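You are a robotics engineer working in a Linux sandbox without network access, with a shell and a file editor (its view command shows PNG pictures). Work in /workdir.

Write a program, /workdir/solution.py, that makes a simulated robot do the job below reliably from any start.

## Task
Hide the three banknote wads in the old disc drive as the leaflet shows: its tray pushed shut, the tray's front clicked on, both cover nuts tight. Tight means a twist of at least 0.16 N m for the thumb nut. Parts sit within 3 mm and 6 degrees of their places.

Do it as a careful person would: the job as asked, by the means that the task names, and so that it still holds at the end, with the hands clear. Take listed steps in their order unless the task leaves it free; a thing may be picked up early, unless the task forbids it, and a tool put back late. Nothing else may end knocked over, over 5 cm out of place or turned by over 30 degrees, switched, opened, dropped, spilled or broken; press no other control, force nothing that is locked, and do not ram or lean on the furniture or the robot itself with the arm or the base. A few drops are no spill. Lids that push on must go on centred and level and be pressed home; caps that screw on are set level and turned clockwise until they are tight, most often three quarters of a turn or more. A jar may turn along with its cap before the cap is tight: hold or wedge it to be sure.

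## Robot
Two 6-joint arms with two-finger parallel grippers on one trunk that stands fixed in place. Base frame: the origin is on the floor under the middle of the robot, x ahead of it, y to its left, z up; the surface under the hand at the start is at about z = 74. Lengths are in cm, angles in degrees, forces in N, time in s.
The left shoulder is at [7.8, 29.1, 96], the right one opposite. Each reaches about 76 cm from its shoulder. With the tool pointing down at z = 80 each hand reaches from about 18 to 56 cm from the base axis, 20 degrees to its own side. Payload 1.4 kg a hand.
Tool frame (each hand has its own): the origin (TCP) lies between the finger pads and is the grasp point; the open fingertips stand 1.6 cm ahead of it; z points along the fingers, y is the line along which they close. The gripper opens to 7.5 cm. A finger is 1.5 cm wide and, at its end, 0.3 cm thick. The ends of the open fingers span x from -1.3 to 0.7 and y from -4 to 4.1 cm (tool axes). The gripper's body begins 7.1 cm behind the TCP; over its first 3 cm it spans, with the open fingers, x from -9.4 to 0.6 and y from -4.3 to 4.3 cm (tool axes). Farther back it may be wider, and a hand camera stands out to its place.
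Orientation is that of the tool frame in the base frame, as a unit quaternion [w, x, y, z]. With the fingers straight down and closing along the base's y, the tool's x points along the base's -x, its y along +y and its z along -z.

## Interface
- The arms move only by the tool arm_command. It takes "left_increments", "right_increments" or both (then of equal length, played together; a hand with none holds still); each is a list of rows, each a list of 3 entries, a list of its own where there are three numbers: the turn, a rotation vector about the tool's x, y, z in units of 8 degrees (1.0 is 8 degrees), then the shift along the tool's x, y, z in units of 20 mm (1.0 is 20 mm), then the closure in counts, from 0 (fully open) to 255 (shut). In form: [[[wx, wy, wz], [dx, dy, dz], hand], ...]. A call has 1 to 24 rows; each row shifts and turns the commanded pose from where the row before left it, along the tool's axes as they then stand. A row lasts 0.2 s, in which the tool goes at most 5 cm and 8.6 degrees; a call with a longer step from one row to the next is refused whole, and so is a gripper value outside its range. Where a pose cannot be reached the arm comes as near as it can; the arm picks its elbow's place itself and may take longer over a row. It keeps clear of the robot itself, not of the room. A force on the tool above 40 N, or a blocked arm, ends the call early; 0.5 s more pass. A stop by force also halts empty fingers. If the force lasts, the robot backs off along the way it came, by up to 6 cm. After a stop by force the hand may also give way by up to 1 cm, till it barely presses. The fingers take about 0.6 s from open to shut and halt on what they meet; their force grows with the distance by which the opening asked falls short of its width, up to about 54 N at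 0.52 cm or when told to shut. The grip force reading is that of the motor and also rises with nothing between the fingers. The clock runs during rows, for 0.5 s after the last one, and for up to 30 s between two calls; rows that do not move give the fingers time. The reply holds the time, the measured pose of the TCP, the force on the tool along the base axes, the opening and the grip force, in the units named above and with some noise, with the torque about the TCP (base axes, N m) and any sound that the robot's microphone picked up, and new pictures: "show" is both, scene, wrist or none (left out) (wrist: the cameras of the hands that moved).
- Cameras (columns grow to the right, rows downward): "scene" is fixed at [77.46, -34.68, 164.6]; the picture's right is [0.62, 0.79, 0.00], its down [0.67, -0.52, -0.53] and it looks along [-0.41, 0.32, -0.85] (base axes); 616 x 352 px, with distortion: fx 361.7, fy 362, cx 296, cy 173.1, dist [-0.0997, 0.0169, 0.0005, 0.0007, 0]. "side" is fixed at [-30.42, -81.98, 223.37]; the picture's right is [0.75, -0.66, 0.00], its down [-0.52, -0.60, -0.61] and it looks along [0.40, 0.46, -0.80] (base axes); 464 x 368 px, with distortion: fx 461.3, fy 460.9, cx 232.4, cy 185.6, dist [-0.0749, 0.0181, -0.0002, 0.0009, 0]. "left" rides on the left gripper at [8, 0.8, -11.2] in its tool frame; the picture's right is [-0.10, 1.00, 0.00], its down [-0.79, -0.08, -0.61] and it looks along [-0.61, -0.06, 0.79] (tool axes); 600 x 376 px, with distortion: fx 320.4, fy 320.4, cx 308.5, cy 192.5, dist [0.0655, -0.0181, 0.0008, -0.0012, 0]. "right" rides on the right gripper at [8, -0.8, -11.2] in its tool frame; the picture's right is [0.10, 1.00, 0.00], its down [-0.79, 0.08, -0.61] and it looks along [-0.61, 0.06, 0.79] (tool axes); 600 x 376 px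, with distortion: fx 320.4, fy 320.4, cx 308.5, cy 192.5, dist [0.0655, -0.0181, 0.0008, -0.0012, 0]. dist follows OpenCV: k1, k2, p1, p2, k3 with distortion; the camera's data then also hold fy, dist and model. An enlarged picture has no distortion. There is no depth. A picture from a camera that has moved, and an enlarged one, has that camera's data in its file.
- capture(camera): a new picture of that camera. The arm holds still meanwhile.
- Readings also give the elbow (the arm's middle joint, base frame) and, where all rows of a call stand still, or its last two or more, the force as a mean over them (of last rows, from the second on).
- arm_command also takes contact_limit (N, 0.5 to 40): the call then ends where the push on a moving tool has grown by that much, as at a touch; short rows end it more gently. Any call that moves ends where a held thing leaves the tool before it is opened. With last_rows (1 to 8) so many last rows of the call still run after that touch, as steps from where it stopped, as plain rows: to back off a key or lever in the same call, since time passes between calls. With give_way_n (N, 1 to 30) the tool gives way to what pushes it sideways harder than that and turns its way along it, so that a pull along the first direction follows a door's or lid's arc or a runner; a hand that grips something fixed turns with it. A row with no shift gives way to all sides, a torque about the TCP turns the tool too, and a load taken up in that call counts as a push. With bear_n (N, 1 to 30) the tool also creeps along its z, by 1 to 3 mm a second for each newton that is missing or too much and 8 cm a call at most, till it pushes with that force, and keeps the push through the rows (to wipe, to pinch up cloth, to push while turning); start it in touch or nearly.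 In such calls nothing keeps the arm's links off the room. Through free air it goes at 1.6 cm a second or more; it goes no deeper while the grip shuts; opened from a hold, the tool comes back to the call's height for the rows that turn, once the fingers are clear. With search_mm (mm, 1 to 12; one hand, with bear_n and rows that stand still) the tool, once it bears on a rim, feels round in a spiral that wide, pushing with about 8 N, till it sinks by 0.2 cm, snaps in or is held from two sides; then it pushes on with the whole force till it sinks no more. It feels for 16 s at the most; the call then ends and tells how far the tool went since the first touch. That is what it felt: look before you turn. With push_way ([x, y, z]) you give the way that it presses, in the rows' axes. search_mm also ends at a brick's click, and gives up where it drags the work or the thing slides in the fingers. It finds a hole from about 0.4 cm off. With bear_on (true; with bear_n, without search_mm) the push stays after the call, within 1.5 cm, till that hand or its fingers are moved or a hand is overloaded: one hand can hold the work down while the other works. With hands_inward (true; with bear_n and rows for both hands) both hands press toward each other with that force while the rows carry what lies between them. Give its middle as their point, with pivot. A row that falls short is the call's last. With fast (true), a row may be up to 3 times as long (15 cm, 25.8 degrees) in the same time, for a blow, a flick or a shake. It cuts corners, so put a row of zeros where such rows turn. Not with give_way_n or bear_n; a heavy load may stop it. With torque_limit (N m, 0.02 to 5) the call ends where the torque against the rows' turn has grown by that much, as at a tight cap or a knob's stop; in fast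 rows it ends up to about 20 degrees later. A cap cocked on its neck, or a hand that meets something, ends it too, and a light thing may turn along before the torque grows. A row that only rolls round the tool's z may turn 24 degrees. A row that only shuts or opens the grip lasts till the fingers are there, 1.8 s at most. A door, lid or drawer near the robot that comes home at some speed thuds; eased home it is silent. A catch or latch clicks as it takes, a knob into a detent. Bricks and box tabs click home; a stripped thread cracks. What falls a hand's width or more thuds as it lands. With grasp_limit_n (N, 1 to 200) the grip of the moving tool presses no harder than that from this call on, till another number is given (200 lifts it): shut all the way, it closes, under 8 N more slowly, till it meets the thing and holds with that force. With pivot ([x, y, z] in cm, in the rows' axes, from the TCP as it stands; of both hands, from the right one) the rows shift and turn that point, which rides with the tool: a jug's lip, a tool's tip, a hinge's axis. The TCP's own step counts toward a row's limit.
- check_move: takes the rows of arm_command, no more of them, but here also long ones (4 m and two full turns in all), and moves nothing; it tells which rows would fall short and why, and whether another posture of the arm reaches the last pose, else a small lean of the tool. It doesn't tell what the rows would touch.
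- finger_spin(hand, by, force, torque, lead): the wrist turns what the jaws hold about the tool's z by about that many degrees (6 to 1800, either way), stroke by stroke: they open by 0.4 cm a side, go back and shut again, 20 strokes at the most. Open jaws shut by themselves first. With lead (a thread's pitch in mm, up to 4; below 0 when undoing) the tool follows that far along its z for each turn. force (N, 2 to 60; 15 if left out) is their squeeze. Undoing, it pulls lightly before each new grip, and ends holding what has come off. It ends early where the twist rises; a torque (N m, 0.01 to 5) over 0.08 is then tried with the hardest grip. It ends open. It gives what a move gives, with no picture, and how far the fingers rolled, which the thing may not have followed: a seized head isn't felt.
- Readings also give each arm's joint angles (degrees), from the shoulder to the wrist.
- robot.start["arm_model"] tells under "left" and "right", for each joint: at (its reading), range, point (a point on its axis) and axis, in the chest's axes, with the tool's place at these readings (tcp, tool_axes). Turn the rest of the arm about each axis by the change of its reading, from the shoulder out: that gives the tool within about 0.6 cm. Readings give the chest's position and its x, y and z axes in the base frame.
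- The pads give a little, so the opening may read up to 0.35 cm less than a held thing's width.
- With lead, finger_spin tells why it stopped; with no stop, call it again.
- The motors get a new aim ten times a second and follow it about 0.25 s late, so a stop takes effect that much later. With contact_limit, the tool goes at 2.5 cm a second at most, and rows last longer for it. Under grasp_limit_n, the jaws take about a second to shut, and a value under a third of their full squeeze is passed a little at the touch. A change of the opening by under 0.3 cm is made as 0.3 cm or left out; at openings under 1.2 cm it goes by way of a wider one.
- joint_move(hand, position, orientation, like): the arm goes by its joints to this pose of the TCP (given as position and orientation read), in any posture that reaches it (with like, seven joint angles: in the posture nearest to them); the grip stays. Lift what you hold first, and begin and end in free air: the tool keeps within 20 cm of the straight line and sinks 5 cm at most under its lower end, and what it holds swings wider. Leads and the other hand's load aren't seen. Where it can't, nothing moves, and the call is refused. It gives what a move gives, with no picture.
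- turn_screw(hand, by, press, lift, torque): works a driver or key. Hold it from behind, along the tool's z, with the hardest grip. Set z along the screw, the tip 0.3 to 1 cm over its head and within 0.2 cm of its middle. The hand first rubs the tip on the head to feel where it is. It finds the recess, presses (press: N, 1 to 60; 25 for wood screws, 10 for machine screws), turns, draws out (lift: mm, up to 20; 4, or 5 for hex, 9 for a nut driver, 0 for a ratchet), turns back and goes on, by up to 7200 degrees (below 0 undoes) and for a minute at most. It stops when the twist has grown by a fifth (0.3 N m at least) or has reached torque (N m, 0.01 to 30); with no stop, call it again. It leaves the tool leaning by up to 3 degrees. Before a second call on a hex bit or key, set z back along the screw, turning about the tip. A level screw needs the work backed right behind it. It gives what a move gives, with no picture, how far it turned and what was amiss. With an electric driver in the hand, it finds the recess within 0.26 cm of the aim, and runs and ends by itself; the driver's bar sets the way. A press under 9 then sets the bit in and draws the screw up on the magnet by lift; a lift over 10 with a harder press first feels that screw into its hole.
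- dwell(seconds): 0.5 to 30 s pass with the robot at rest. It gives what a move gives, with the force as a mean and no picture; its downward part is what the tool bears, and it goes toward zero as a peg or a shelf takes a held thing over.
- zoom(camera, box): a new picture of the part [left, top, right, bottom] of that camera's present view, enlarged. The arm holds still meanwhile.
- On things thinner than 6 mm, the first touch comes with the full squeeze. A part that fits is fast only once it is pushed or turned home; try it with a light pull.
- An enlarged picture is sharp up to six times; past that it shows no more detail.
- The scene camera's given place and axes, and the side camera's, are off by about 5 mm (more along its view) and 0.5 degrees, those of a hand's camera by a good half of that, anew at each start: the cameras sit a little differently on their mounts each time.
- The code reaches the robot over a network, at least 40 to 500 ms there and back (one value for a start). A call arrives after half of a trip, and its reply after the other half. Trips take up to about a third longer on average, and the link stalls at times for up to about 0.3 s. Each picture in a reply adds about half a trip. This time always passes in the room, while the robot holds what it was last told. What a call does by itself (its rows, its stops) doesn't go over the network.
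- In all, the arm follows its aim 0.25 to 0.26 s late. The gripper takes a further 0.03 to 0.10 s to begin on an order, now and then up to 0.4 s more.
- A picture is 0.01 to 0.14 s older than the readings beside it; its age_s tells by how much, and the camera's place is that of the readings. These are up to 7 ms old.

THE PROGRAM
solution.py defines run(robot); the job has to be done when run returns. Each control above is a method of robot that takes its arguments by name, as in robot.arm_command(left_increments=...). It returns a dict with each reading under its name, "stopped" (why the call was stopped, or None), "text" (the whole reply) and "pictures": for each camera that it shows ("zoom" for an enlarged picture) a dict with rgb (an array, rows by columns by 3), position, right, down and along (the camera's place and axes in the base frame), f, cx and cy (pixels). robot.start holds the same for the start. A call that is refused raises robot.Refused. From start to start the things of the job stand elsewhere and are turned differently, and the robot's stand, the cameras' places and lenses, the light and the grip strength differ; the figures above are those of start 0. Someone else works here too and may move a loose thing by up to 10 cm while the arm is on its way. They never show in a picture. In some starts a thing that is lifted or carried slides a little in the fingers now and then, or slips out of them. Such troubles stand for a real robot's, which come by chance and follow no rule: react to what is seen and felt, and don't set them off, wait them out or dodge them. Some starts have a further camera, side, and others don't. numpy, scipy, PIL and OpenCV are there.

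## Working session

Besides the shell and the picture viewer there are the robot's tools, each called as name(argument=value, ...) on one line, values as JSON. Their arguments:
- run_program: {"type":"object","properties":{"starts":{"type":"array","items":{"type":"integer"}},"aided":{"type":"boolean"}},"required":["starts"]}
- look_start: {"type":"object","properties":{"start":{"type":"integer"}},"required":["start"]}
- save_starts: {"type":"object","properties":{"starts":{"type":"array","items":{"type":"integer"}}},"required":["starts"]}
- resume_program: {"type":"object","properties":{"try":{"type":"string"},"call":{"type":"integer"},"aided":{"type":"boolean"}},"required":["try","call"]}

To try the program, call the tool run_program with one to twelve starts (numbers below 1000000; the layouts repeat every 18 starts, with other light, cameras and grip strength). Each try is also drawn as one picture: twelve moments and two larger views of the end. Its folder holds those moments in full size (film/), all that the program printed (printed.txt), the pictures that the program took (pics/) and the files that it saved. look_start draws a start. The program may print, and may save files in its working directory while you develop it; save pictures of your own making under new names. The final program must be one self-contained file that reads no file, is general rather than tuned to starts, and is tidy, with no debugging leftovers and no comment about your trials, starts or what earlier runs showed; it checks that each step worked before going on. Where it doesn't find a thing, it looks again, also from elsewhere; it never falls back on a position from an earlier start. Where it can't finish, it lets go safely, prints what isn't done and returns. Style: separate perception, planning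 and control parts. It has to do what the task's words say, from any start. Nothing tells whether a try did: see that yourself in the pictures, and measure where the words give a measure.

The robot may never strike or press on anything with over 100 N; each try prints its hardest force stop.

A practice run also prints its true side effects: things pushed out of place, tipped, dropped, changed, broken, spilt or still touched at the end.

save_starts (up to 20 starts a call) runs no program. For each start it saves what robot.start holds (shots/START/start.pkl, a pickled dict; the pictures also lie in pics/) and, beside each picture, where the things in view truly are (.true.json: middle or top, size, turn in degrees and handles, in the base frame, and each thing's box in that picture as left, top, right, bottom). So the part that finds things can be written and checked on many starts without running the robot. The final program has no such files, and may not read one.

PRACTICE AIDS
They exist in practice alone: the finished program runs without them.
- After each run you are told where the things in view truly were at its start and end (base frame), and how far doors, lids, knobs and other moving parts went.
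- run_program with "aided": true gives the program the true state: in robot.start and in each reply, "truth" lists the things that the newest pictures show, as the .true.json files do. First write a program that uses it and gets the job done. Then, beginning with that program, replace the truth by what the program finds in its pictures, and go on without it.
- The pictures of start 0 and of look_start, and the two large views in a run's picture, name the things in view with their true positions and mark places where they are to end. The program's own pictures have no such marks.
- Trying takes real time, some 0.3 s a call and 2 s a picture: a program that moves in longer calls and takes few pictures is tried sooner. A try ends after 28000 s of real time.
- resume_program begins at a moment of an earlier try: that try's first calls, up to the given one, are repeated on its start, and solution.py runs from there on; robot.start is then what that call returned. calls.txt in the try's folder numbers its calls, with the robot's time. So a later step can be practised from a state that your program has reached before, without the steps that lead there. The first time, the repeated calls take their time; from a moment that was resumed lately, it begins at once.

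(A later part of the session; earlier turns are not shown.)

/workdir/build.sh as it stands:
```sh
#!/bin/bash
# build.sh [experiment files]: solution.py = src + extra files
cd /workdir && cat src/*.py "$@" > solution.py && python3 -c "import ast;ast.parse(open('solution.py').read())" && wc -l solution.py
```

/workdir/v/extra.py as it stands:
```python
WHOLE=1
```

View /workdir/runs/047_start131/film.png

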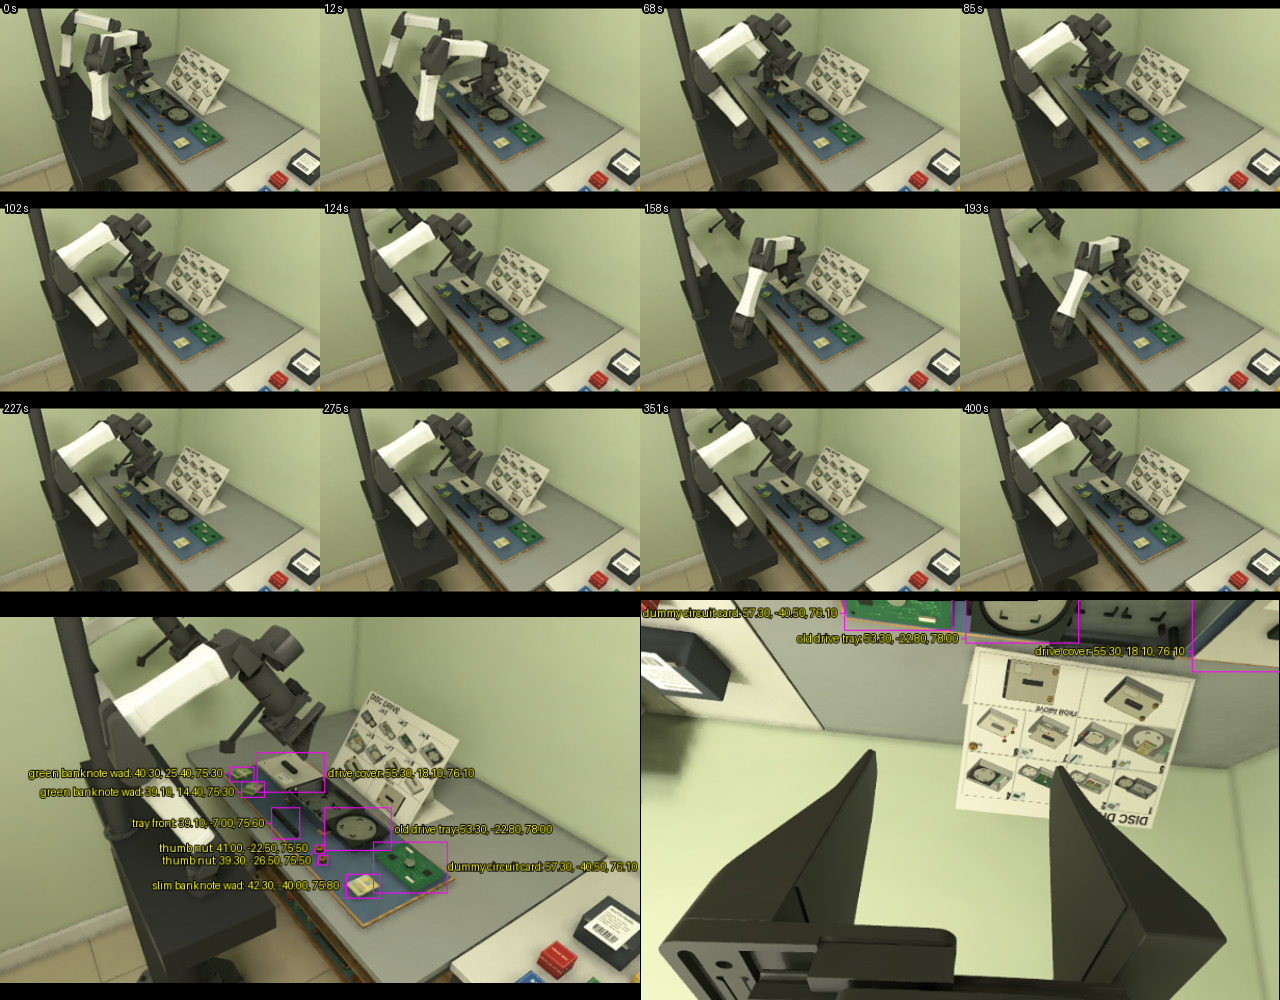

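```bash
cd /workdir; cat src/i_job.py
```

```text
# ======================================================================================================================
# The job
# ======================================================================================================================

class Unfinished(Exception):
    """A step could not be done."""


class Job:
    PARKING = np.array([0.0, -20, 90, 78, 90, 0])
    BOARD_MIDDLE, BOARD_REACH = (-3.5, -3), (20, 42)

    def __init__(self, robot):
        pictures = robot.start["pictures"]
        self.robot, self.scene = robot, Scene(make_parts())
        self.fixed_cameras = [name for name in ("scene", "side") if name in pictures]
        self.world = self.find_board()
        if self.world is None:
            raise Unfinished("the drive is not found")
        self.arms = [Arm(robot, name, self.world) for name in ("left", "right")]
        self.eyes = {arm: Eye(arm, other, self.scene, pictures[arm.name]) for arm, other in (self.arms, self.arms[::-1])}
        self.planner = Planner(self.arms, self.scene)
        self.parked, self.lost = set(), False
        for arm, eye in self.eyes.items():
            eye.look(pictures[arm.name])

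    def steps(self):
        first, second, card, slim, front, cover, near_nut, far_nut = self.scene.parts
        return [("finding the parts", self.survey),
                ("first thick wad into its pocket", lambda: self.seat(first)),
                ("second thick wad into its pocket", lambda: self.seat(second)),
                ("circuit card onto its posts", lambda: self.seat(card)),
                ("tray pushed shut", self.shut_tray),
                ("slim wad into the tray", lambda: self.seat(slim)),
                ("tray front clicked on", lambda: self.click_on(front)),
                ("cover on", lambda: self.seat(cover)),
                ("first nut tight", lambda: self.screw_on(near_nut)),
                ("second nut tight", lambda: self.screw_on(far_nut))]

    def persist(self, step):
        """Does a step, taking it up again after each mishap."""
        for attempt in range(14):
            try:
                if attempt:
                    self.regroup()
                return step()
            except Mishap as mishap:
                print(f"Starting over: {mishap}")
        raise Unfinished("it went wrong again and again")

    def regroup(self):
        """Lifts the hands clear after a mishap and makes sure of where the board is."""
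        for arm in self.arms:
            part = self.load(arm)
            if part and self.has_left(part):
                part.pose, part.grasp, part.missed = arm.tool @ part.pose, None, True
            if self.load(arm) is None and arm.closure == 255 and arm.opening > 0.2:
                arm.open(arm.opening + 1)
            if arm not in self.parked:
                arm.glide(raised(arm.tool, max(0.0, 11 - arm.tool[2, 3])))
            if self.lost and self.load(arm):
                self.lost = not self.eyes[arm].look(arm.picture()) or self.eyes[arm].match < 0.5
        if self.lost:
            self.get_bearings()

    def find_board(self):
        """The world's pose in the base frame as the fixed cameras show it, or None."""
        fits = []
        for camera in self.fixed_cameras * 2:
            fits.append(locate_board(self.robot.capture(camera=camera)["pictures"][camera], self.scene))
            if fits[-1][1] > 0.45:
                break
        world, match = max(fits, key=lambda fit: fit[1])
        return world if match > 0.35 else None

    def get_bearings(self):
        """Finds the board anew, since it may have been pushed."""
        for arm in self.arms:
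            self.park(arm)
        world = self.find_board()
        if world is None:
            world = self.world
        for arm in self.arms:
            arm.filter.follow_board(inverse(self.world) @ world, 0.8, 1.0)
            self.eyes[arm].look(arm.picture())
        self.world, self.lost = world, False

    # Moving and looking

    def look(self, arm):
        part = self.load(arm)
        if part and self.has_left(part):
            raise Mishap(f"the {part.name} has left the fingers")
        if not self.eyes[arm].look(arm.picture()):
            self.lost = True
            raise Mishap("the drive is not seen where it should be")
        return self.eyes[arm].view

    def load(self, arm):
        return next((part for part in self.scene.parts if part.holder is arm), None)

    @staticmethod
    def has_left(part):
        return "left the tool" in (part.holder.reply["stopped"] or "") or part.holder.opening < part.grasp.width - 0.6

    def park(self, arm):
        if arm not in self.parked:
            arm.follow(self.planner.route(arm, arm.filter.tool(self.PARKING), self.load(arm)))
            self.parked.add(arm)

    def travel(self, arm, target, alone=True):
        """Takes an arm to a pose over the board, by default with the other one out of its way."""
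        for other in self.arms:
            if other is not arm and alone:
                self.park(other)
        self.parked.discard(arm)
        arm.follow(self.planner.route(arm, target, self.load(arm)))

    def view_from(self, points, eye, arms=None):
        """Looks at these points from eye with whichever hand suits. Returns the view, or None."""
        arm, tool = self.planner.viewpoint(points, np.array(eye, float), arms)
        if arm is None:
            return None
        self.travel(arm, tool, alone=arms is None)
        if arm.closure:
            arm.open(WIDEST)
        return self.look(arm)

    def view_round(self, x, y, distance, arms=None):
        """Looks at the board round a place."""
        for back in (0.4, 0.7, 1.0):
            eye = (x, y, 0) + unit(np.array([-back, 0, 1])) * distance
            view = self.view_from(grid((x - distance / 6, x + distance / 6), (y - distance / 2, y + distance / 2), [0]), eye, arms)
            if view is not None:
                return [view]
        return []

    def survey(self):
        first, second, card, slim, front, cover, *nuts = self.scene.parts
        views = [eye.view for eye in self.eyes.values() if eye.match >= 0.4]
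        for x, last in ((-12, False), (2, False), (-9, True)):
            for arm, y in zip(self.arms, (19, -22)):
                views += self.view_round(x, y, 36, [arm])
            for part in (cover, card, first, second, slim, front, *nuts):
                if part.pose is None:
                    find(views, part, self.scene, self.BOARD_MIDDLE, self.BOARD_REACH, wary=not last)
            views, missing = [], [part.name for part in self.scene.parts if part.pose is None]
            if not missing:
                break
        else:
            raise Unfinished("not found: " + ", ".join(missing))
        sort_wads(first, second, slim)
        for part in self.scene.parts:
            part.origin = part.pose
        self.scene.stands = [card.stand(), slim.stand()]

    def spot(self, arm, part):
        """Looks for a lying part where it should be, and then round about. Returns whether it was seen."""
        view = self.look(arm)
        if not part.seen:
            part.missed = not find([view], part, self.scene, part.pose[:2, 3], 12, 5.5)
        return part.seen

    @staticmethod
    def mislaid(part, reason):
        """A mishap after which the part is searched for anew."""
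        part.missed = True
        return Mishap(reason)

    def recover(self, part):
        """Looks round the place where a part last was, and then all over the board, from ever new places."""
        last = part.pose[:2, 3]
        for number in range(3):
            places = grid((-15, -9, -3, 3), (-26, -1, 24)) + spiral(number, 3)[:2]
            places = sorted(places, key=lambda place: np.linalg.norm(place - last))
            views = []
            for (x, y), distance in zip([last, *places], [26] + [32] * len(places)):
                new = self.view_round(x, y, distance)
                if find(new, part, self.scene, (x, y), (14, 21), 5.5):
                    return
                views += new
            if part.shape is FRONT and find(views, part, self.scene, self.BOARD_MIDDLE, self.BOARD_REACH, 5.5, wary=False):
                return
        raise Unfinished(f"the {part.name} was lost from sight")

    def round_up_strays(self):
        """Searches for the waiting parts that have gone from where they lay. Returns whether there were any."""
        strays = [part for part in self.scene.lying()
                  if part.gone and not part.stayed and np.hypot(*(part.pose - part.goal)[:2, 3]) > 1]
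        for part in strays:
            part.missed = True
            self.recover(part)
        return bool(strays)

    def trace(self, arm, part):
        """Makes sure of where a part has come to lie after this hand has left it."""
        self.look(arm)
        if not part.seen:
            self.view_round(*part.pose[:2, 3], 26)
        if not part.seen:
            part.missed = True
            self.recover(part)

    # Picking and putting

    @staticmethod
    def grip(part, grasp, place):
        """Shuts the fingers on a part that is at this place. Returns whether they have it."""
        arm = grasp.arm
        in_hand = inverse(arm.tool) @ place
        arm.shut(part.squeeze)
        if not grasp.fits(arm.opening):
            arm.open(grasp.wide)
            return False
        part.pose = shifted(in_hand, (0, -(in_hand @ grasp.tool)[1, 3], 0))
        part.grasp, part.last_view, part.slid = grasp, None, False
        part.doubt = np.linalg.inv(np.linalg.inv(part.doubt) + np.linalg.inv(part.held_spread(0.3))) + spread(0.04, 0.8)
        return True

    def pick(self, part, grasp):
        """Takes hold of a part. Returns whether the hand has it.

        A part that was missed and then found in the same place is just hard to make out from here, and is taken on trust.
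        """
        arm, planned = grasp.arm, part.body().corners()
        on_trust, part.stayed = part.stayed, False

        def still_there():
            if on_trust:
                self.look(arm)
            elif not self.spot(arm, part):
                return False
            if part.gone or self.round_up_strays():
                return False
            if part.shape is NUT and not part.is_on_stud():
                check_way_up(self.eyes[arm].view, part, self.scene)
            shift = abs(part.body().corners() - planned).max()
            return shift < 0.4 or (shift < 1.5 and grasp.is_free(self.scene, part, part.pose, grasp.wide))

        self.travel(arm, raised(part.pose @ grasp.tool, 6))
        if arm.closure:
            arm.open(WIDEST)
        if not still_there():
            return False
        if not grasp.is_free(self.scene, part, raised(part.pose, 1), WIDEST):
            arm.open(grasp.wide)
        arm.glide(raised(part.pose @ grasp.tool, 2.0))
        if not still_there():
            return False
        arm.open(grasp.wide)
        arm.settle(raised(part.pose @ grasp.tool, 1.8), 0.15)
        arm.glide(raised(part.pose @ grasp.tool, 0.3), 0.5)
        if not still_there():
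            return False
        arm.settle(part.pose @ grasp.tool, 0.09, 2.0)
        if not self.grip(part, grasp, part.pose):
            arm.barred.append(arm.joints)
            return False
        arm.glide(raised(arm.tool, 2.5), 0.5)
        self.look(arm)
        return True

    def release(self, part, place):
        """Lets go of a part that has been let down on this place, and draws the fingers up."""
        arm, tool, opening = part.holder, part.holder.tool, part.grasp.loose
        reckoned = tool @ part.pose
        part.pose = raised(reckoned, max(0.0, (place - reckoned)[2, 3]))
        part.grasp, part.doubt = None, spread(0.15, 1.5)
        arm.open(opening)
        arm.glide(raised(tool, 3), 0.5)

    def set_down(self, part, place, rocks_to=None):
        """Lays a held part on the board, where it may rock to another pose."""
        arm = part.holder
        if place is None:
            raise Unfinished(f"there is no place to lay the {part.name} down")
        self.travel(arm, raised(place, 2) @ inverse(part.pose))
        self.look(arm)
        arm.settle(raised(place, 0.8) @ inverse(part.pose), 0.15, part.radius, 3)
        arm.lower(raised(place, -0.15 - 0.4 * part.slid) @ inverse(part.pose), 0, 0.5)
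        self.release(part, place)
        if rocks_to is not None:
            part.pose, part.doubt = rocks_to, part.lying_spread(rocks_to, 0.4, 0.05, 0.2, 5)
        self.spot(arm, part)

    def fetch(self, part):
        """Gets a part into a hand that can put it in, with stops to change the grasp. Returns its goal."""
        for _ in range(12):
            if part.holder:
                goal = self.planner.goal_in_hand(part)
                if goal is not None:
                    return goal
                self.set_down(part, self.planner.place_aside(part))
            if part.missed:
                self.recover(part)
            if part.is_on_stud():
                raise Mishap("the nut is on its stud already")
            if part.shape is FRONT and not part.inspected:
                self.inspect(part)
            if part.rest_at(part.pose) is not part.rests[0]:
                (self.turn_over if part.shape is FRONT else self.tip_over)(part)
                continue
            grasp, place, final = self.planner.transfer(part)
            if grasp is None:
                raise self.mislaid(part, f"no hand can bring the {part.name} to its place")
            if self.pick(part, grasp):
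                if not final:
                    self.set_down(part, place)
                elif self.planner.still_suits(part, place):
                    return place
        raise Mishap(f"the {part.name} could not be picked up")

    def line_up(self, part, place):
        """Holds a part just over its place. Unless it is nearly there, it is brought in by its whole approach."""
        arm, approach = part.holder, part.approach[-1:]

        def tool(offset):
            if not self.planner.still_suits(part, place):
                raise Mishap(f"the {part.name} has slid in the fingers")
            return shifted(place, offset) @ inverse(part.pose)

        gap = offset_between(arm.tool @ part.pose, shifted(place, approach[0]))
        if np.hypot(arm.aside(gap, part.radius), gap[2]) > 1.3:
            approach = part.approach
            self.travel(arm, raised(tool(approach[0]), 1))
        for offset in approach:
            self.look(arm)
            arm.settle(tool(offset), 0.15, part.radius, 3)
        for _ in range(3):
            self.look(arm)
            if arm.aside(offset_between(arm.tool, tool(approach[-1])), part.radius) < 0.07:
                break
            arm.settle(tool(approach[-1]), 0.06, part.radius)

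    def insert(self, part, place, depth):
        """Lowers a held part into its place, if need be a few times. Returns whether it came within depth of it."""
        arm = part.holder
        for attempt in range(10):
            aim = shifted(place, spiral(attempt, 0.06 + 0.007 * attempt))
            self.line_up(part, aim)
            if arm.lower(raised(aim, -0.1) @ inverse(part.pose), part.radius) - 0.1 < depth:
                return True
            arm.glide(raised(arm.tool, 0.6), 0.5)
            part.doubt = part.doubt + part.held_spread(0.15)
        arm.barred.append(arm.joints)
        return False

    @staticmethod
    def is_seated(part, within=0.28):
        if part.holder or part.missed or not part.seen:
            return False
        return abs(part.body().corners() - apply(part.goals(yaw_of(part.pose))[0], part.shape.corners)).max() < within

    def seat(self, part):
        for _ in range(5):
            place, arm = self.fetch(part), part.holder
            if self.insert(part, place, 0.33 if part.shape is COVER else 0.17):
                self.release(part, place)
                self.trace(arm, part)
                if self.is_seated(part):
                    return
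            else:
                self.set_down(part, self.planner.place_aside(part))
        raise Unfinished(f"the {part.name} does not sit in its place")

    # The tray and its front

    def shut_tray(self):
        for force in (6, 8, 12):
            start, end = (pose((0, y, 2.1)) for y in (-12.3 - self.scene.tray_out, -10.9))
            grasp = self.planner.poke([start, end], (0,))
            arm = grasp.arm
            self.travel(arm, raised(start, 5) @ grasp.tool)
            self.look(arm)
            arm.open(0)
            arm.glide(start @ grasp.tool)
            self.look(arm)
            left = arm.push(end @ grasp.tool, (0, 1, 0), force)
            arm.relax()
            self.scene.tray_out = max(0.0, left - 0.4)
            arm.glide(shifted(arm.tool, (0, -1.5, 0)))
            arm.glide(raised(arm.tool, 6))
            arm.open(WIDEST)
            self.scene.tray_out, match = find_tray(self.look(arm), self.scene)
            if match > 0.45 and self.scene.tray_out < 0.2:
                return
        raise Unfinished("the tray does not stay shut")

    def inspect(self, front):
        """Looks at the front from its sides to tell which way up it lies."""
        across, fits = turn(z=wrap(yaw_of(front.pose), 180)) @ (-1, 0, 0), []
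        for side in (0.8, -0.8, 1.2, -1.2):
            view = self.view_from(front.body().corners(), front.pose[:3, 3] + unit(across * side + UP) * 22)
            if view is not None:
                front.pose = fit_lengthwise(view, front, self.scene, front.pose).pose
                fits.append(fit_any_way_up(view, front, self.scene, front.pose))
                evidence = np.sum([[body.evidence for body in row] for row in fits], axis=0)
                if np.diff(np.sort(evidence))[-1] > 10 and len(fits) > 1:
                    break
        best = max((row[evidence.argmax()] for row in fits), key=lambda body: body.evidence, default=None)
        if best is None or best.match < 0.55:
            raise self.mislaid(front, "the tray front is not seen where it was")
        front.pose, front.seen, front.inspected = best.pose, True, True
        front.doubt = front.lying_spread(front.pose, 0.25, 0.05, 0.2, 1.5)

    def turn_over(self, front):
        """Picks the lying front up and passes it to the other hand, which holds it a quarter turn further round."""
        give, take, place = self.planner.turn_over(front)
        if give is None:
            raise self.mislaid(front, "the hands cannot stand the tray front up")
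        if not self.pick(front, give) or take is None:
            return
        self.travel(give.arm, place @ inverse(front.pose))
        self.look(give.arm)
        place, arm = give.arm.tool @ front.pose, take.arm
        self.travel(arm, place @ take.tool @ pose((0, 0, -10)), alone=False)
        try:
            arm.open(take.wide + 1)
            for back in (5, 2.2):
                self.look(arm)
                arm.glide(place @ take.tool @ pose((0, 0, -back)))
                place = find_in_air(self.look(arm), front, self.scene, place)
            arm.glide(place @ take.tool, 0.5)
            arm.settle(place @ take.tool, 0.12, 2, 4)
            front.doubt = spread(0.2, 1.5)
            self.grip(front, take, place)
        finally:
            spare = give if front.grasp is take else take
            spare.arm.open(spare.wide + 1)
            spare.arm.glide(spare.arm.tool @ pose((0, 0, -10)), 0.7)
            self.park(spare.arm)
        self.look(front.holder)

    def set_on_pins(self, front):
        place, arm = self.fetch(front), front.holder
        arm.snapped = False
        if self.insert(front, raised(place, 0.35), 0.15):
            self.release(front, place)
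            front.pose = raised(front.goal, CLICK_TRAVEL)
            self.trace(arm, front)
        else:
            self.set_down(front, self.planner.place_aside(front))

    def press_home(self, front):
        top = raised(pose(front.goal[:3, 3]), 0.76)
        grasp = self.planner.poke([top], (0,))
        arm = grasp.arm
        self.travel(arm, raised(top, 2.5) @ grasp.tool)
        arm.open(0)
        self.look(arm)
        arm.settle(raised(top, 1.0) @ grasp.tool, 0.1, 1)
        arm.push(raised(top, -1) @ grasp.tool, -UP, 33, 0.2)
        arm.relax()
        arm.glide(raised(arm.tool, 4))
        arm.open(WIDEST)
        front.doubt = spread(0.3, 2)
        self.trace(arm, front)

    def click_on(self, front):
        for _ in range(6):
            if not self.is_seated(front, 0.55):
                self.set_on_pins(front)
            elif any(arm.snapped for arm in self.arms):
                return
            else:
                self.press_home(front)
        raise Unfinished("the tray front does not click on")

    # The nuts

    def tip_over(self, nut):
        """Brings a nut that has fallen over a quarter turn nearer to standing on its collar."""
        plan = self.planner.tip_over(nut)
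        if plan is None:
            raise self.mislaid(nut, "the hands cannot stand the nut up")
        nut.pose, grasp, place, rocks_to = plan
        if self.pick(nut, grasp):
            self.set_down(nut, place, rocks_to)

    def try_thread(self, nut, place):
        """Sets the held nut on its stud and turns it a little. Returns False if it is sure to be free of the thread."""
        arm, grip = nut.holder, inverse(nut.pose)
        try:
            arm.lower(raised(place, THREAD_LENGTH - 0.1) @ grip, 0, 0.06)
            for angle in np.linspace(0, FIRST_TURN, 8):
                arm.bear(place @ flat_pose(0, 0, 0, angle) @ grip, 0.03, 3)
        except Mishap:
            if self.has_left(nut):
                raise
        try:
            return arm.is_tied()
        except Mishap:
            return True

    def start_thread(self, nut):
        for attempt in range(16):
            place = shifted(self.fetch(nut), spiral(attempt, 0.04))
            self.line_up(nut, place)
            if self.try_thread(nut, place):
                self.release(nut, place)
                nut.pose = raised(nut.goal, THREAD_LENGTH)
                return
            self.look(nut.holder)
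            if attempt % 4 == 3 or not nut.seen:
                self.set_down(nut, self.planner.place_aside(nut))
        raise Unfinished("the nut does not take its thread")

    def run_down(self, nut):
        """Turns a nut down its stud, stroke by stroke, and tightens it with the hardest grip."""
        grasp, heading, span = self.planner.stroke(nut)
        if grasp is None:
            raise Unfinished("no hand can turn the nut")
        arm, snug = grasp.arm, False

        def tool(angle, lift=0.0):
            return flat_pose(*nut.pose[:3, 3] + UP * lift, heading - angle) @ grasp.tool

        self.travel(arm, tool(0, 2))
        arm.open(grasp.wide)
        self.look(arm)
        arm.settle(tool(0, 1.6), 0.15, 1, 3)
        arm.glide(tool(0), 0.5)
        for _ in range(int(2 * 360 * THREAD_LENGTH / THREAD_PITCH / span)):
            nut.doubt = nut.doubt + spread(0.05, 0.1)
            self.look(arm)
            arm.settle(tool(0), 0.12, 1, 4)
            arm.shut(60 if snug else 30)
            if not grasp.fits(arm.opening):
                raise self.mislaid(nut, "the nut is not between the fingers")
            tight = snug and arm.wring(nut.pose[:3, 3], TIGHT + 0.2) > TIGHT + 0.11
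            snug = not snug and arm.turn_against([tool(angle, -0.15) for angle in np.linspace(0, span, 24)[1:]], 0.15)
            turned = offset_between(arm.tool, tool(0))[5]
            arm.relax()
            arm.open(grasp.wide)
            if tight:
                return arm.glide(raised(arm.tool, 3), 0.5)
            nut.pose = raised(nut.pose, -THREAD_PITCH * turned / 360)
            arm.follow([tool(angle) for angle in np.linspace(turned, 0, int(abs(turned) / 6.5) + 2)[1:]])
        raise Unfinished("the nut does not come tight")

    def screw_on(self, nut):
        if nut.missed:
            self.recover(nut)
        if not nut.is_on_stud():
            self.start_thread(nut)
        self.run_down(nut)

    def clear_hands(self):
        for arm in self.arms:
            part = self.load(arm)
            if part:
                self.set_down(part, self.planner.place_aside(part))
        for arm in self.arms:
            self.park(arm)


def run(robot):
    try:
        job = Job(robot)
    except (Unfinished, robot.Refused) as trouble:
        print(f"Stopped: {trouble}. Nothing is done.")
        return
    steps_left = job.steps()
    try:
        while steps_left:
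            job.persist(steps_left[0][1])
            steps_left.pop(0)
    except Exception as trouble:
        print(f"Stopped: {trouble}. Not done: " + "; ".join(name for name, _ in steps_left))
    try:
        job.persist(job.clear_hands)
    except Exception as trouble:
        print(f"The hands are not clear: {trouble}")
```

```bash
cd /workdir; cat > v/m.py <<'E'
import sys, cv2, numpy as np
d=sys.argv[1]; ims=[]
for n in sys.argv[2:]:
    im=cv2.imread(f"{d}/pics/{n}.png"); im=cv2.resize(im,(600,376)); cv2.putText(im,n,(5,20),0,0.6,(0,0,255),2); ims.append(im)
while len(ims)%3: ims.append(np.zeros_like(ims[0]))
cv2.imwrite("v/a.png",np.vstack([np.hstack(ims[i:i+3]) for i in range(0,len(ims),3)]))
E
python3 v/m.py runs/047_start131 004_left 018_left 021_left 025_left 029_left 034_left 049_left 053_right 059_left; head -60 runs/047_start131/calls.txt | tr '\n' ';'; cat v/p3.py; cat mk.sh
```

```text
1 0.2 s capture;2 6.2 s arm_command;3 7.3 s arm_command;4 10.5 s arm_command;5 11.5 s arm_command;6 44.3 s arm_command;7 45.3 s arm_command;8 47.8 s arm_command;9 48.9 s arm_command;10 55.7 s arm_command;11 61.4 s arm_command;12 64.7 s arm_command;13 65.8 s arm_command;14 67.7 s arm_command;15 68.8 s arm_command;16 70.3 s arm_command;17 71.3 s arm_command;18 72.5 s arm_command;19 73.5 s arm_command;20 76.0 s arm_command;21 77.8 s arm_command;22 79.0 s arm_command;23 85.2 s arm_command;24 90.1 s arm_command;25 91.1 s arm_command;26 92.4 s arm_command;27 93.5 s arm_command;28 94.5 s arm_command;29 95.5 s arm_command;30 96.5 s arm_command;31 97.5 s arm_command;32 98.5 s arm_command;33 99.5 s arm_command;34 100.6 s arm_command;35 102.2 s arm_command;36 104.0 s arm_command;37 105.0 s arm_command;38 110.3 s arm_command;39 115.5 s arm_command;40 116.5 s arm_command;41 123.5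 s arm_command;42 127.9 s arm_command;43 129.1 s arm_command;44 130.1 s arm_command;45 134.2 s arm_command;46 135.2 s arm_command;47 139.4 s arm_command;48 140.5 s arm_command;49 145.9 s arm_command;50 146.9 s arm_command;51 153.5 s arm_command;52 157.9 s arm_command;53 158.9 s arm_command;54 163.3 s arm_command;55 164.3 s arm_command;56 169.9 s arm_command;57 174.9 s arm_command;58 175.9 s arm_command;59 182.7 s arm_command;60 187.5 s arm_command;from dev import *
R=pickle.load(open('runs/045_start122/rec.pkl','rb'));L=[L for L in R['log'] if L['n']==90][0]
pic=R['calls'][L['k']][2]['pictures'][L['arm']]
v=View(pic,L['carrier'],L['mount']);v.hide_gripper(L['opening']);S=Scene(make_parts())
for p,s in zip(S.parts,R['check'][2]['parts']): vars(p).update(s)
w=S.parts[1];f=lambda T:f'[{T[0,3]:.2f} {T[1,3]:.2f} {T[2,3]:.2f} y{yaw_of(T):.1f} t{tilt_of(T):.1f}]'
for T in candidates(v,w,S,np.array((-12.71,30.56)),12,5.5)+[flat_pose(-11.3,22.9,0,-1)]:
    for b in (fit_part(v,w,S,T),fit_part(v,w,S,let_down(v,w,S,T),12)):
        print(f(T),f(b.pose),'%.2f %.0f'%(b.match,b.seen),'%.2f'%v.share_shown(b),tone(v,b,S.solids(w)),f(S.settled(w,w.levelled(b.pose))))
b=search(v,w,S,np.array((-12.71,30.56)),12,5.5)
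sheet([overlay(v,[b]),overlay(v,[fit_part(v,w,S,flat_pose(-11.3,22.9,0,-1))])],2)
#!/bin/bash
# mk.sh [-r run_dir step] ['python text'] : debug build, optionally resuming at a step of an earlier run
cd /workdir; : > v/extra.py
if [ "$1" = -r ]; then python3 - $2 $3 <<'PY'
import pickle,sys,base64
S=pickle.load(open(f'runs/{sys.argv[1]}/rec.pkl','rb'))['check'][int(sys.argv[2])]
open('v/extra.py','w').write('\nRESUME = %r\n'%base64.b64encode(pickle.dumps(S)));print('resume at call',S['n'])
PY
shift 3; fi
echo "$1" >> v/extra.py
./build.sh $EXP v/extra.py exp/debug.py
```

View /workdir/v/a.png

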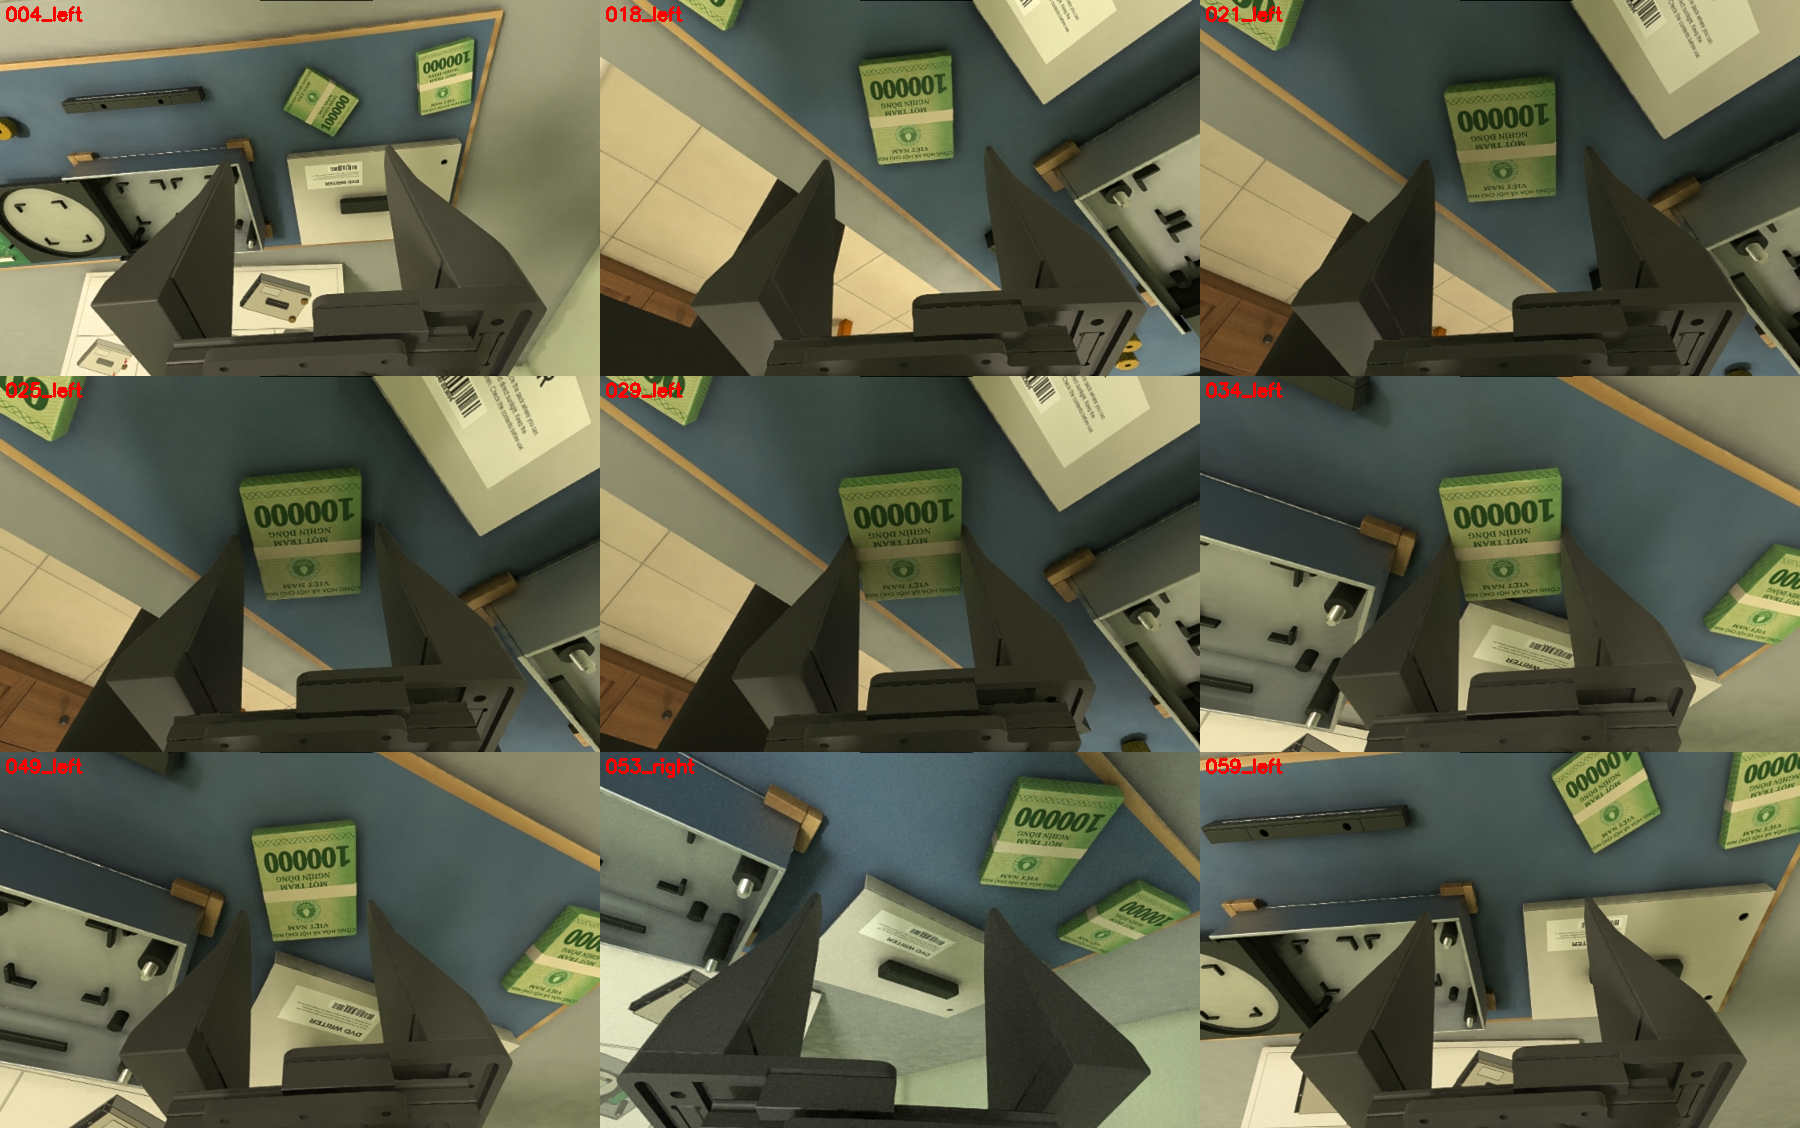

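```bash
cd /workdir; cp solution.py old/solution_ctx17b_plain.py; cat exp/debug.py | head -120; ./mk.sh 'LAST=1'; cat dev.py show.py
```

```text
import pickle as _pickle, traceback as _tb, base64 as _b64, time as _time
np.set_printoptions(suppress=True, precision=2, linewidth=200)
LOG, _D = [], {'depth': 0, 'rec': None, 'job': None, 'base': 0, 'check': {}}
class _Recorder:
    def __init__(self, robot): self._r = robot; self.start = robot.start; self.Refused = robot.Refused; self.calls = []
    def __getattr__(self, name):
        def call(**kw):
            r = getattr(self._r, name)(**kw); self.calls.append((name, kw, r))
            if r.get('stopped'): _say('STOPPED', r['stopped'])
            if r.get('heard'): _say('SOUND', r.get('heard')); _print(_n(), r.get('heard'))
            if 'out of reach' in r['text']: _say('SHORT', [l for l in r['text'].split('\n') if 'out of reach' in l])
            return r
        return call
def _n(): return _D['base'] + len(_D['rec'].calls)
_LOGF = open('log.txt', 'w'); _print = print
def print(*a):
    _print(*a, file=_LOGF); _LOGF.flush()
    if not str(a[0]).startswith('====='): _print(_n(), *[str(x)[-700:] for x in a])
def _say(*a): _print('%4d' % _n(), '  ' * _D['depth'], *a, file=_LOGF)
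def _fmt(x):
    if isinstance(x, Part): return x.name
    if isinstance(x, Arm): return x.name
    if isinstance(x, Grasp): return f'<{x.arm.name} p{x.pitch} h{yaw_of(x.tool):.0f} w{x.width}>'
    if isinstance(x, np.ndarray) and x.shape == (4, 4): return f'[{x[0,3]:.2f} {x[1,3]:.2f} {x[2,3]:.2f} y{yaw_of(x):.1f} t{tilt_of(x):.1f}]'
    if isinstance(x, (float, np.floating)): return f'{x:.2f}'
    if isinstance(x, (tuple, list)): return '(' + ' '.join(map(_fmt, x[:6 if len(x) < 9 else 1])) + ')'
    if isinstance(x, np.ndarray) and x.size > 12: return '..'
    if isinstance(x, np.ndarray): return str(x).replace('\n', '')
    if isinstance(x, (View, Scene)): return type(x).__name__
    return str(x)
def _trace(cls, name, before=True, extra=None):
    f = getattr(cls, name, None) if cls else globals().get(name)
    if f is None: return
    def g(*a, **k):
        args = ' '.join(_fmt(x) for x in (a[1:] if cls else a)); n0 = _n()
        if before: _say(name, args)
        _D['depth'] += 1
        try: r = f(*a, **k)
        finally: _D['depth'] -= 1
        if not before or r is not None: _say(name, '' if before else args, '->', _fmt(r), f'({_n() - n0})', extra(*a) if extra else '')
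        return r
    if cls: setattr(cls, name, g)
    else: globals()[name] = g
for _name in [k for k, v in vars(Job).items() if callable(v) and not isinstance(v, staticmethod) and k not in ('__init__', 'steps', 'look', 'load', 'travel', 'park', 'spot', 'persist', 'view_round')]: _trace(Job, _name)
_off = lambda arm, T, *a: offset_between(arm.tool, T)
for _name in ('settle', 'lower', 'push'): _trace(Arm, _name, False, _off)
_trace(Arm, 'is_tied', False); _trace(Arm, 'wring', False, lambda arm, p, *a: 'twist %.2f' % arm.twist_about(p)); _trace(Arm, 'turn_against', False, lambda arm, *a: 'twist %.2f' % arm.twist_about(apply(arm.tool, PAD_MIDDLE)))
_trace(Arm, 'shut', False, lambda arm, *a: (arm.opening, arm.reply[arm.name + '_grip_force']))
_trace(Planner, 'transfer', False); _trace(Planner, 'turn_over', False); _trace(Planner, 'place_aside', False); _trace(Planner, 'stroke', False); _trace(None, 'find', False, lambda v, p, *a: (_fmt(p.pose), p.tone)); _trace(None, 'find_tray', False); _trace(None, 'find_in_air', False)
_look = Eye.look
_note = Eye._note
def _note2(self, part, body):
    _note(self, part, body)
    if body.seen: _D['notes'].append((self.scene.parts.index(part), body.pose, body.held, body.match, body.seen))
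Eye._note = _note2
def _look2(self, picture):
    _D['notes'] = []; before = self.arm.tool; ok = _look(self, picture); v = self.view
    txt = ' '.join(f"{self.scene.parts[i].name.split()[-1]}{'*' * h}:{m:.2f}/{s:.0f}" + (_fmt(v.carrier @ T if h else T) if h or self.scene.parts[i] is _D.get('part') else '') for i, T, h, m, s in _D['notes'])
    _say('look', self.arm.name, f'{self.match:.2f}' + '' if ok else 'FAILED %.2f' % self.match, offset_between(before, v.carrier), txt)
    LOG.append(dict(n=_n(), k=len(_D['rec'].calls) - 1, arm=self.arm.name, carrier=v.carrier, mount=self.mount, opening=self.arm.opening, notes=_D['notes'], tray=self.scene.tray_out, ok=ok, joints=self.arm.joints, aim=self.arm.aim))
    return ok
Eye.look = _look2
_pick = Job.pick
def _pick2(self, part, *a): _D['part'] = part; return _pick(self, part, *a)
Job.pick = _pick2
_send = Arm.send
def _send2(self, aims, *a, **k):
    r = _send(self, aims, *a, **k); _D.setdefault('path', []).append((_n(), self.name, self.tool, self.joints, self.aim, self.opening)); return r
Arm.send = _send2
def _state(job):
    return dict(n=_n(), start=_D['start'], world=job.world, parked=[a.name for a in job.parked], tray=job.scene.tray_out, stands=[b.pose for b in job.scene.stands],
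                arms=[dict(f=(a.filter.state, a.filter.doubt, a.filter.last), mount=job.eyes[a].mount, v={k: v for k, v in vars(a).items() if k not in ('robot', 'kinematics', 'filter', 'reply')}) for a in job.arms],
                parts=[{k: getattr(p, k) for k in ('pose', 'origin', 'doubt', 'tone', 'seen', 'missed', 'inspected', 'stayed')} for p in job.scene.parts])
_init, _steps = Job.__init__, Job.steps
def _init2(self, robot):
    S = globals().get('RESUME')
    if S is None:
        _D['start'] = {k: v for k, v in dict(robot.start).items() if k not in ('pictures', 'text', 'truth')}
        return _init(self, robot)
    S = _pickle.loads(_b64.b64decode(S)); _D['base'] = S['n']; robot.start = _D['start'] = S['start']; _D['skip'] = S['step']
    self.scene = Scene(make_parts()); self.world = S['world']; self.scene.tray_out = S['tray']; self.robot = robot
    self.arms = [Arm(robot, n, self.world) for n in ('left', 'right')]; self.eyes = {}
    for a, s in zip(self.arms, S['arms']):
        a.filter.state, a.filter.doubt, a.filter.last = s['f']; vars(a).update(s['v']); a.aim = a.aim - vars(a).pop('bias', 0)
        e = self.eyes[a] = Eye.__new__(Eye); e.other = self.arms[a is self.arms[0]]; e.arm, e.scene, e.mount, e.view, e.match = a, self.scene, s['mount'], None, 0.0
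    for p, s in zip(self.scene.parts, S['parts']): vars(p).update(s)
    self.scene.stands = [Body(sh, T) for sh, T in zip((p.stand().shape for p in self.scene.parts[2:4]), S['stands'])] if S['stands'] else []
    self.lost = False; self.fixed_cameras = ['scene']; self.planner = Planner(self.arms, self.scene); self.parked = {a for a in self.arms if a.name in S['parked']}
def _steps2(self):
    def wrapped(k, name, f):
        def g():
            _D['check'].setdefault(k, dict(_state(self), step=k)); print('=====', k, name, 'call', _n(), 'cpu %.0f' % _time.process_time()); f()
        return name, g
    return [wrapped(k, *s) for k, s in enumerate(_steps(self)) if _D.get('skip', 0) <= k <= globals().get('LAST', 99) and k not in globals().get('SKIP', ())]
Job.__init__, Job.steps = _init2, _steps2
_persist = Job.persist
def _persist2(self, step):
    try: return _persist(self, step)
    except Unfinished: raise
    except Exception: print(_tb.format_exc()); raise
Job.persist = _persist2
_inner_run = run
def run(robot):
    rec = _D['rec'] = _Recorder(robot)
    try: _inner_run(rec)
    except Exception: print(_tb.format_exc())
    print('end', _n(), 'cpu %.0f' % _time.process_time(), 'MB', __import__('resource').getrusage(0).ru_maxrss // 1024)
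    _pickle.dump(dict(start=dict(robot.start), calls=rec.calls, log=LOG, check=_D['check'], path=_D.get('path'), base=_D['base']), open('rec.pkl', 'wb'))
2497 solution.py
import glob,pickle,time,json,sys
for _f in sorted(glob.glob(__import__('os').environ.get('SRC','/workdir/src')+'/*.py')): exec(compile(open(_f).read(),_f,'exec'))
from vw import sheet,bright
np.set_printoptions(suppress=True,precision=2,linewidth=220)
def start(s): return pickle.load(open(f'/workdir/shots/{s}/start.pkl','rb'))
def read_pose(r,h):
    q=r[h+'_orientation'];return pose(r[h+'_position'],Rotation.from_quat([*q[1:],q[0]]).as_matrix())
def overlay(view,bodies,others=(),s=1,mask=True):
    im=(255*(np.clip(view.rgb,0,255)/255)**.6)
    if mask: im[view.usable==0]*=np.array([1,.8,.8])
    im=cv2.resize(im.astype(np.uint8),None,fx=s,fy=s,interpolation=cv2.INTER_CUBIC)
    scene=[b for b in (*bodies,*others) if b.shape is not None]
    for b in bodies:
        e=b.edges(view,scene)
        px,n,w=e.in_picture(view);t,_,f=e.search(view,1.5)
        for a,b_,c,ww in zip(px,t,f,w):
            ok=c>.3*ww and np.linalg.norm(a-b_)<1.2
            cv2.circle(im,tuple(np.round(((a+.5)*s-.5)*8).astype(int)),7,(0,255,0) if ok else (255,0,0),-1,cv2.LINE_AA,3)
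    return im
def truth(s):
    T={}
    for f in glob.glob(f'/workdir/shots/{s}/pics/*.true.json'):
        for t in json.load(open(f))['things']: T[(t['name'],tuple(t['centre']))]=t
    return list(T.values())
# show.py run [call numbers of looks...] : overlay sheet v/a.png
from dev import *
import argparse
ap=argparse.ArgumentParser();ap.add_argument('run');ap.add_argument('n',nargs='*',type=int);ap.add_argument('-s',type=float,default=1);ap.add_argument('-c',type=int,default=3);ap.add_argument('-b',nargs=4,type=int);ap.add_argument('-p',action='store_true')
A=ap.parse_args()
R=pickle.load(open(f'runs/{A.run}/rec.pkl','rb'));ims=[];names=[];P=make_parts()
for L in R['log']:
    if L['n'] not in A.n: continue
    pic=(R['calls'][L['k']][2] if L['k']>=0 else R['start'])['pictures'][L['arm']]
    v=View(pic,L['carrier'],L['mount']);v.hide_gripper(L['opening']);S=Scene([]);S.tray_out=L['tray']
    im=overlay(v,[] if A.p else S.fixed()+[Body(P[i].shape,T,held=h) for i,T,h,m,s in L['notes']],s=A.s,mask=not A.p)
    if A.b: b=(np.array(A.b)*A.s).astype(int);im=im[b[1]:b[3],b[0]:b[2]]
    ims.append(im);names.append(L['n'])
sheet(ims,min(A.c,len(ims)),names=names)
```

run_program(starts=[131])

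```text
start 131: the program ran to its end; ended at 165 s after 73 calls; force stops 0; side effects: none; picture: runs/048_start131/film.png
truly, at the start (base frame, cm): green banknote wad middle [40.3, 25.4, 75.3], turned -81.0 degrees; green banknote wad middle [41.5, 12.6, 75.3], turned 144.0 degrees; dummy circuit card middle [57.3, -40.5, 76.1], turned -90.0 degrees; slim banknote wad middle [42.3, -40.0, 75.8], turned -90.0 degrees; drive cover middle [55.3, 18.1, 76.1], turned -90.0 degrees; tray front middle [39.2, -7.0, 75.6], turned 180.0 degrees; thumb nut middle [41.0, -22.5, 75.5], turned 96.0 degrees; thumb nut middle [39.3, -26.5, 75.5], turned -90.0 degrees; blue parts board middle [49.8, -10.0, 74.8], turned -90.0 degrees; old drive tray middle [53.3, -22.8, 78.0], slid to 12.5 (shut 0.0, open 12.5); old disc drive middle [53.3, -7.0, 77.3], turned -90.0 degrees
truly, at the end (base frame, cm): green banknote wad middle [40.3, 25.4, 75.3], turned -81.0 degrees; green banknote wad middle [53.2, -11.4, 75.6], turned -90.0 degrees; dummy circuit card middle [57.3, -40.5, 76.1], turned -90.0 degrees; slim banknote wad middle [42.3, -40.0, 75.8], turned -90.0 degrees; drive cover middle [55.3, 18.1, 76.1], turned -90.0 degrees; tray front middle [39.1, -7.0, 75.6], turned -180.0 degrees; thumb nut middle [41.0, -22.5, 75.5], turned 96.0 degrees; thumb nut middle [39.3, -26.5, 75.5], turned -90.0 degrees; old drive tray middle [53.3, -22.8, 78.0], slid to 12.5 (shut 0.0, open 12.5)
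truly, parts that move: old drive tray slides from 0 (shut) to 125 (open) mm: 125 at the start, 125 to 125 on the way, 125 at the end
73 end 73 cpu 84 MB 234
```

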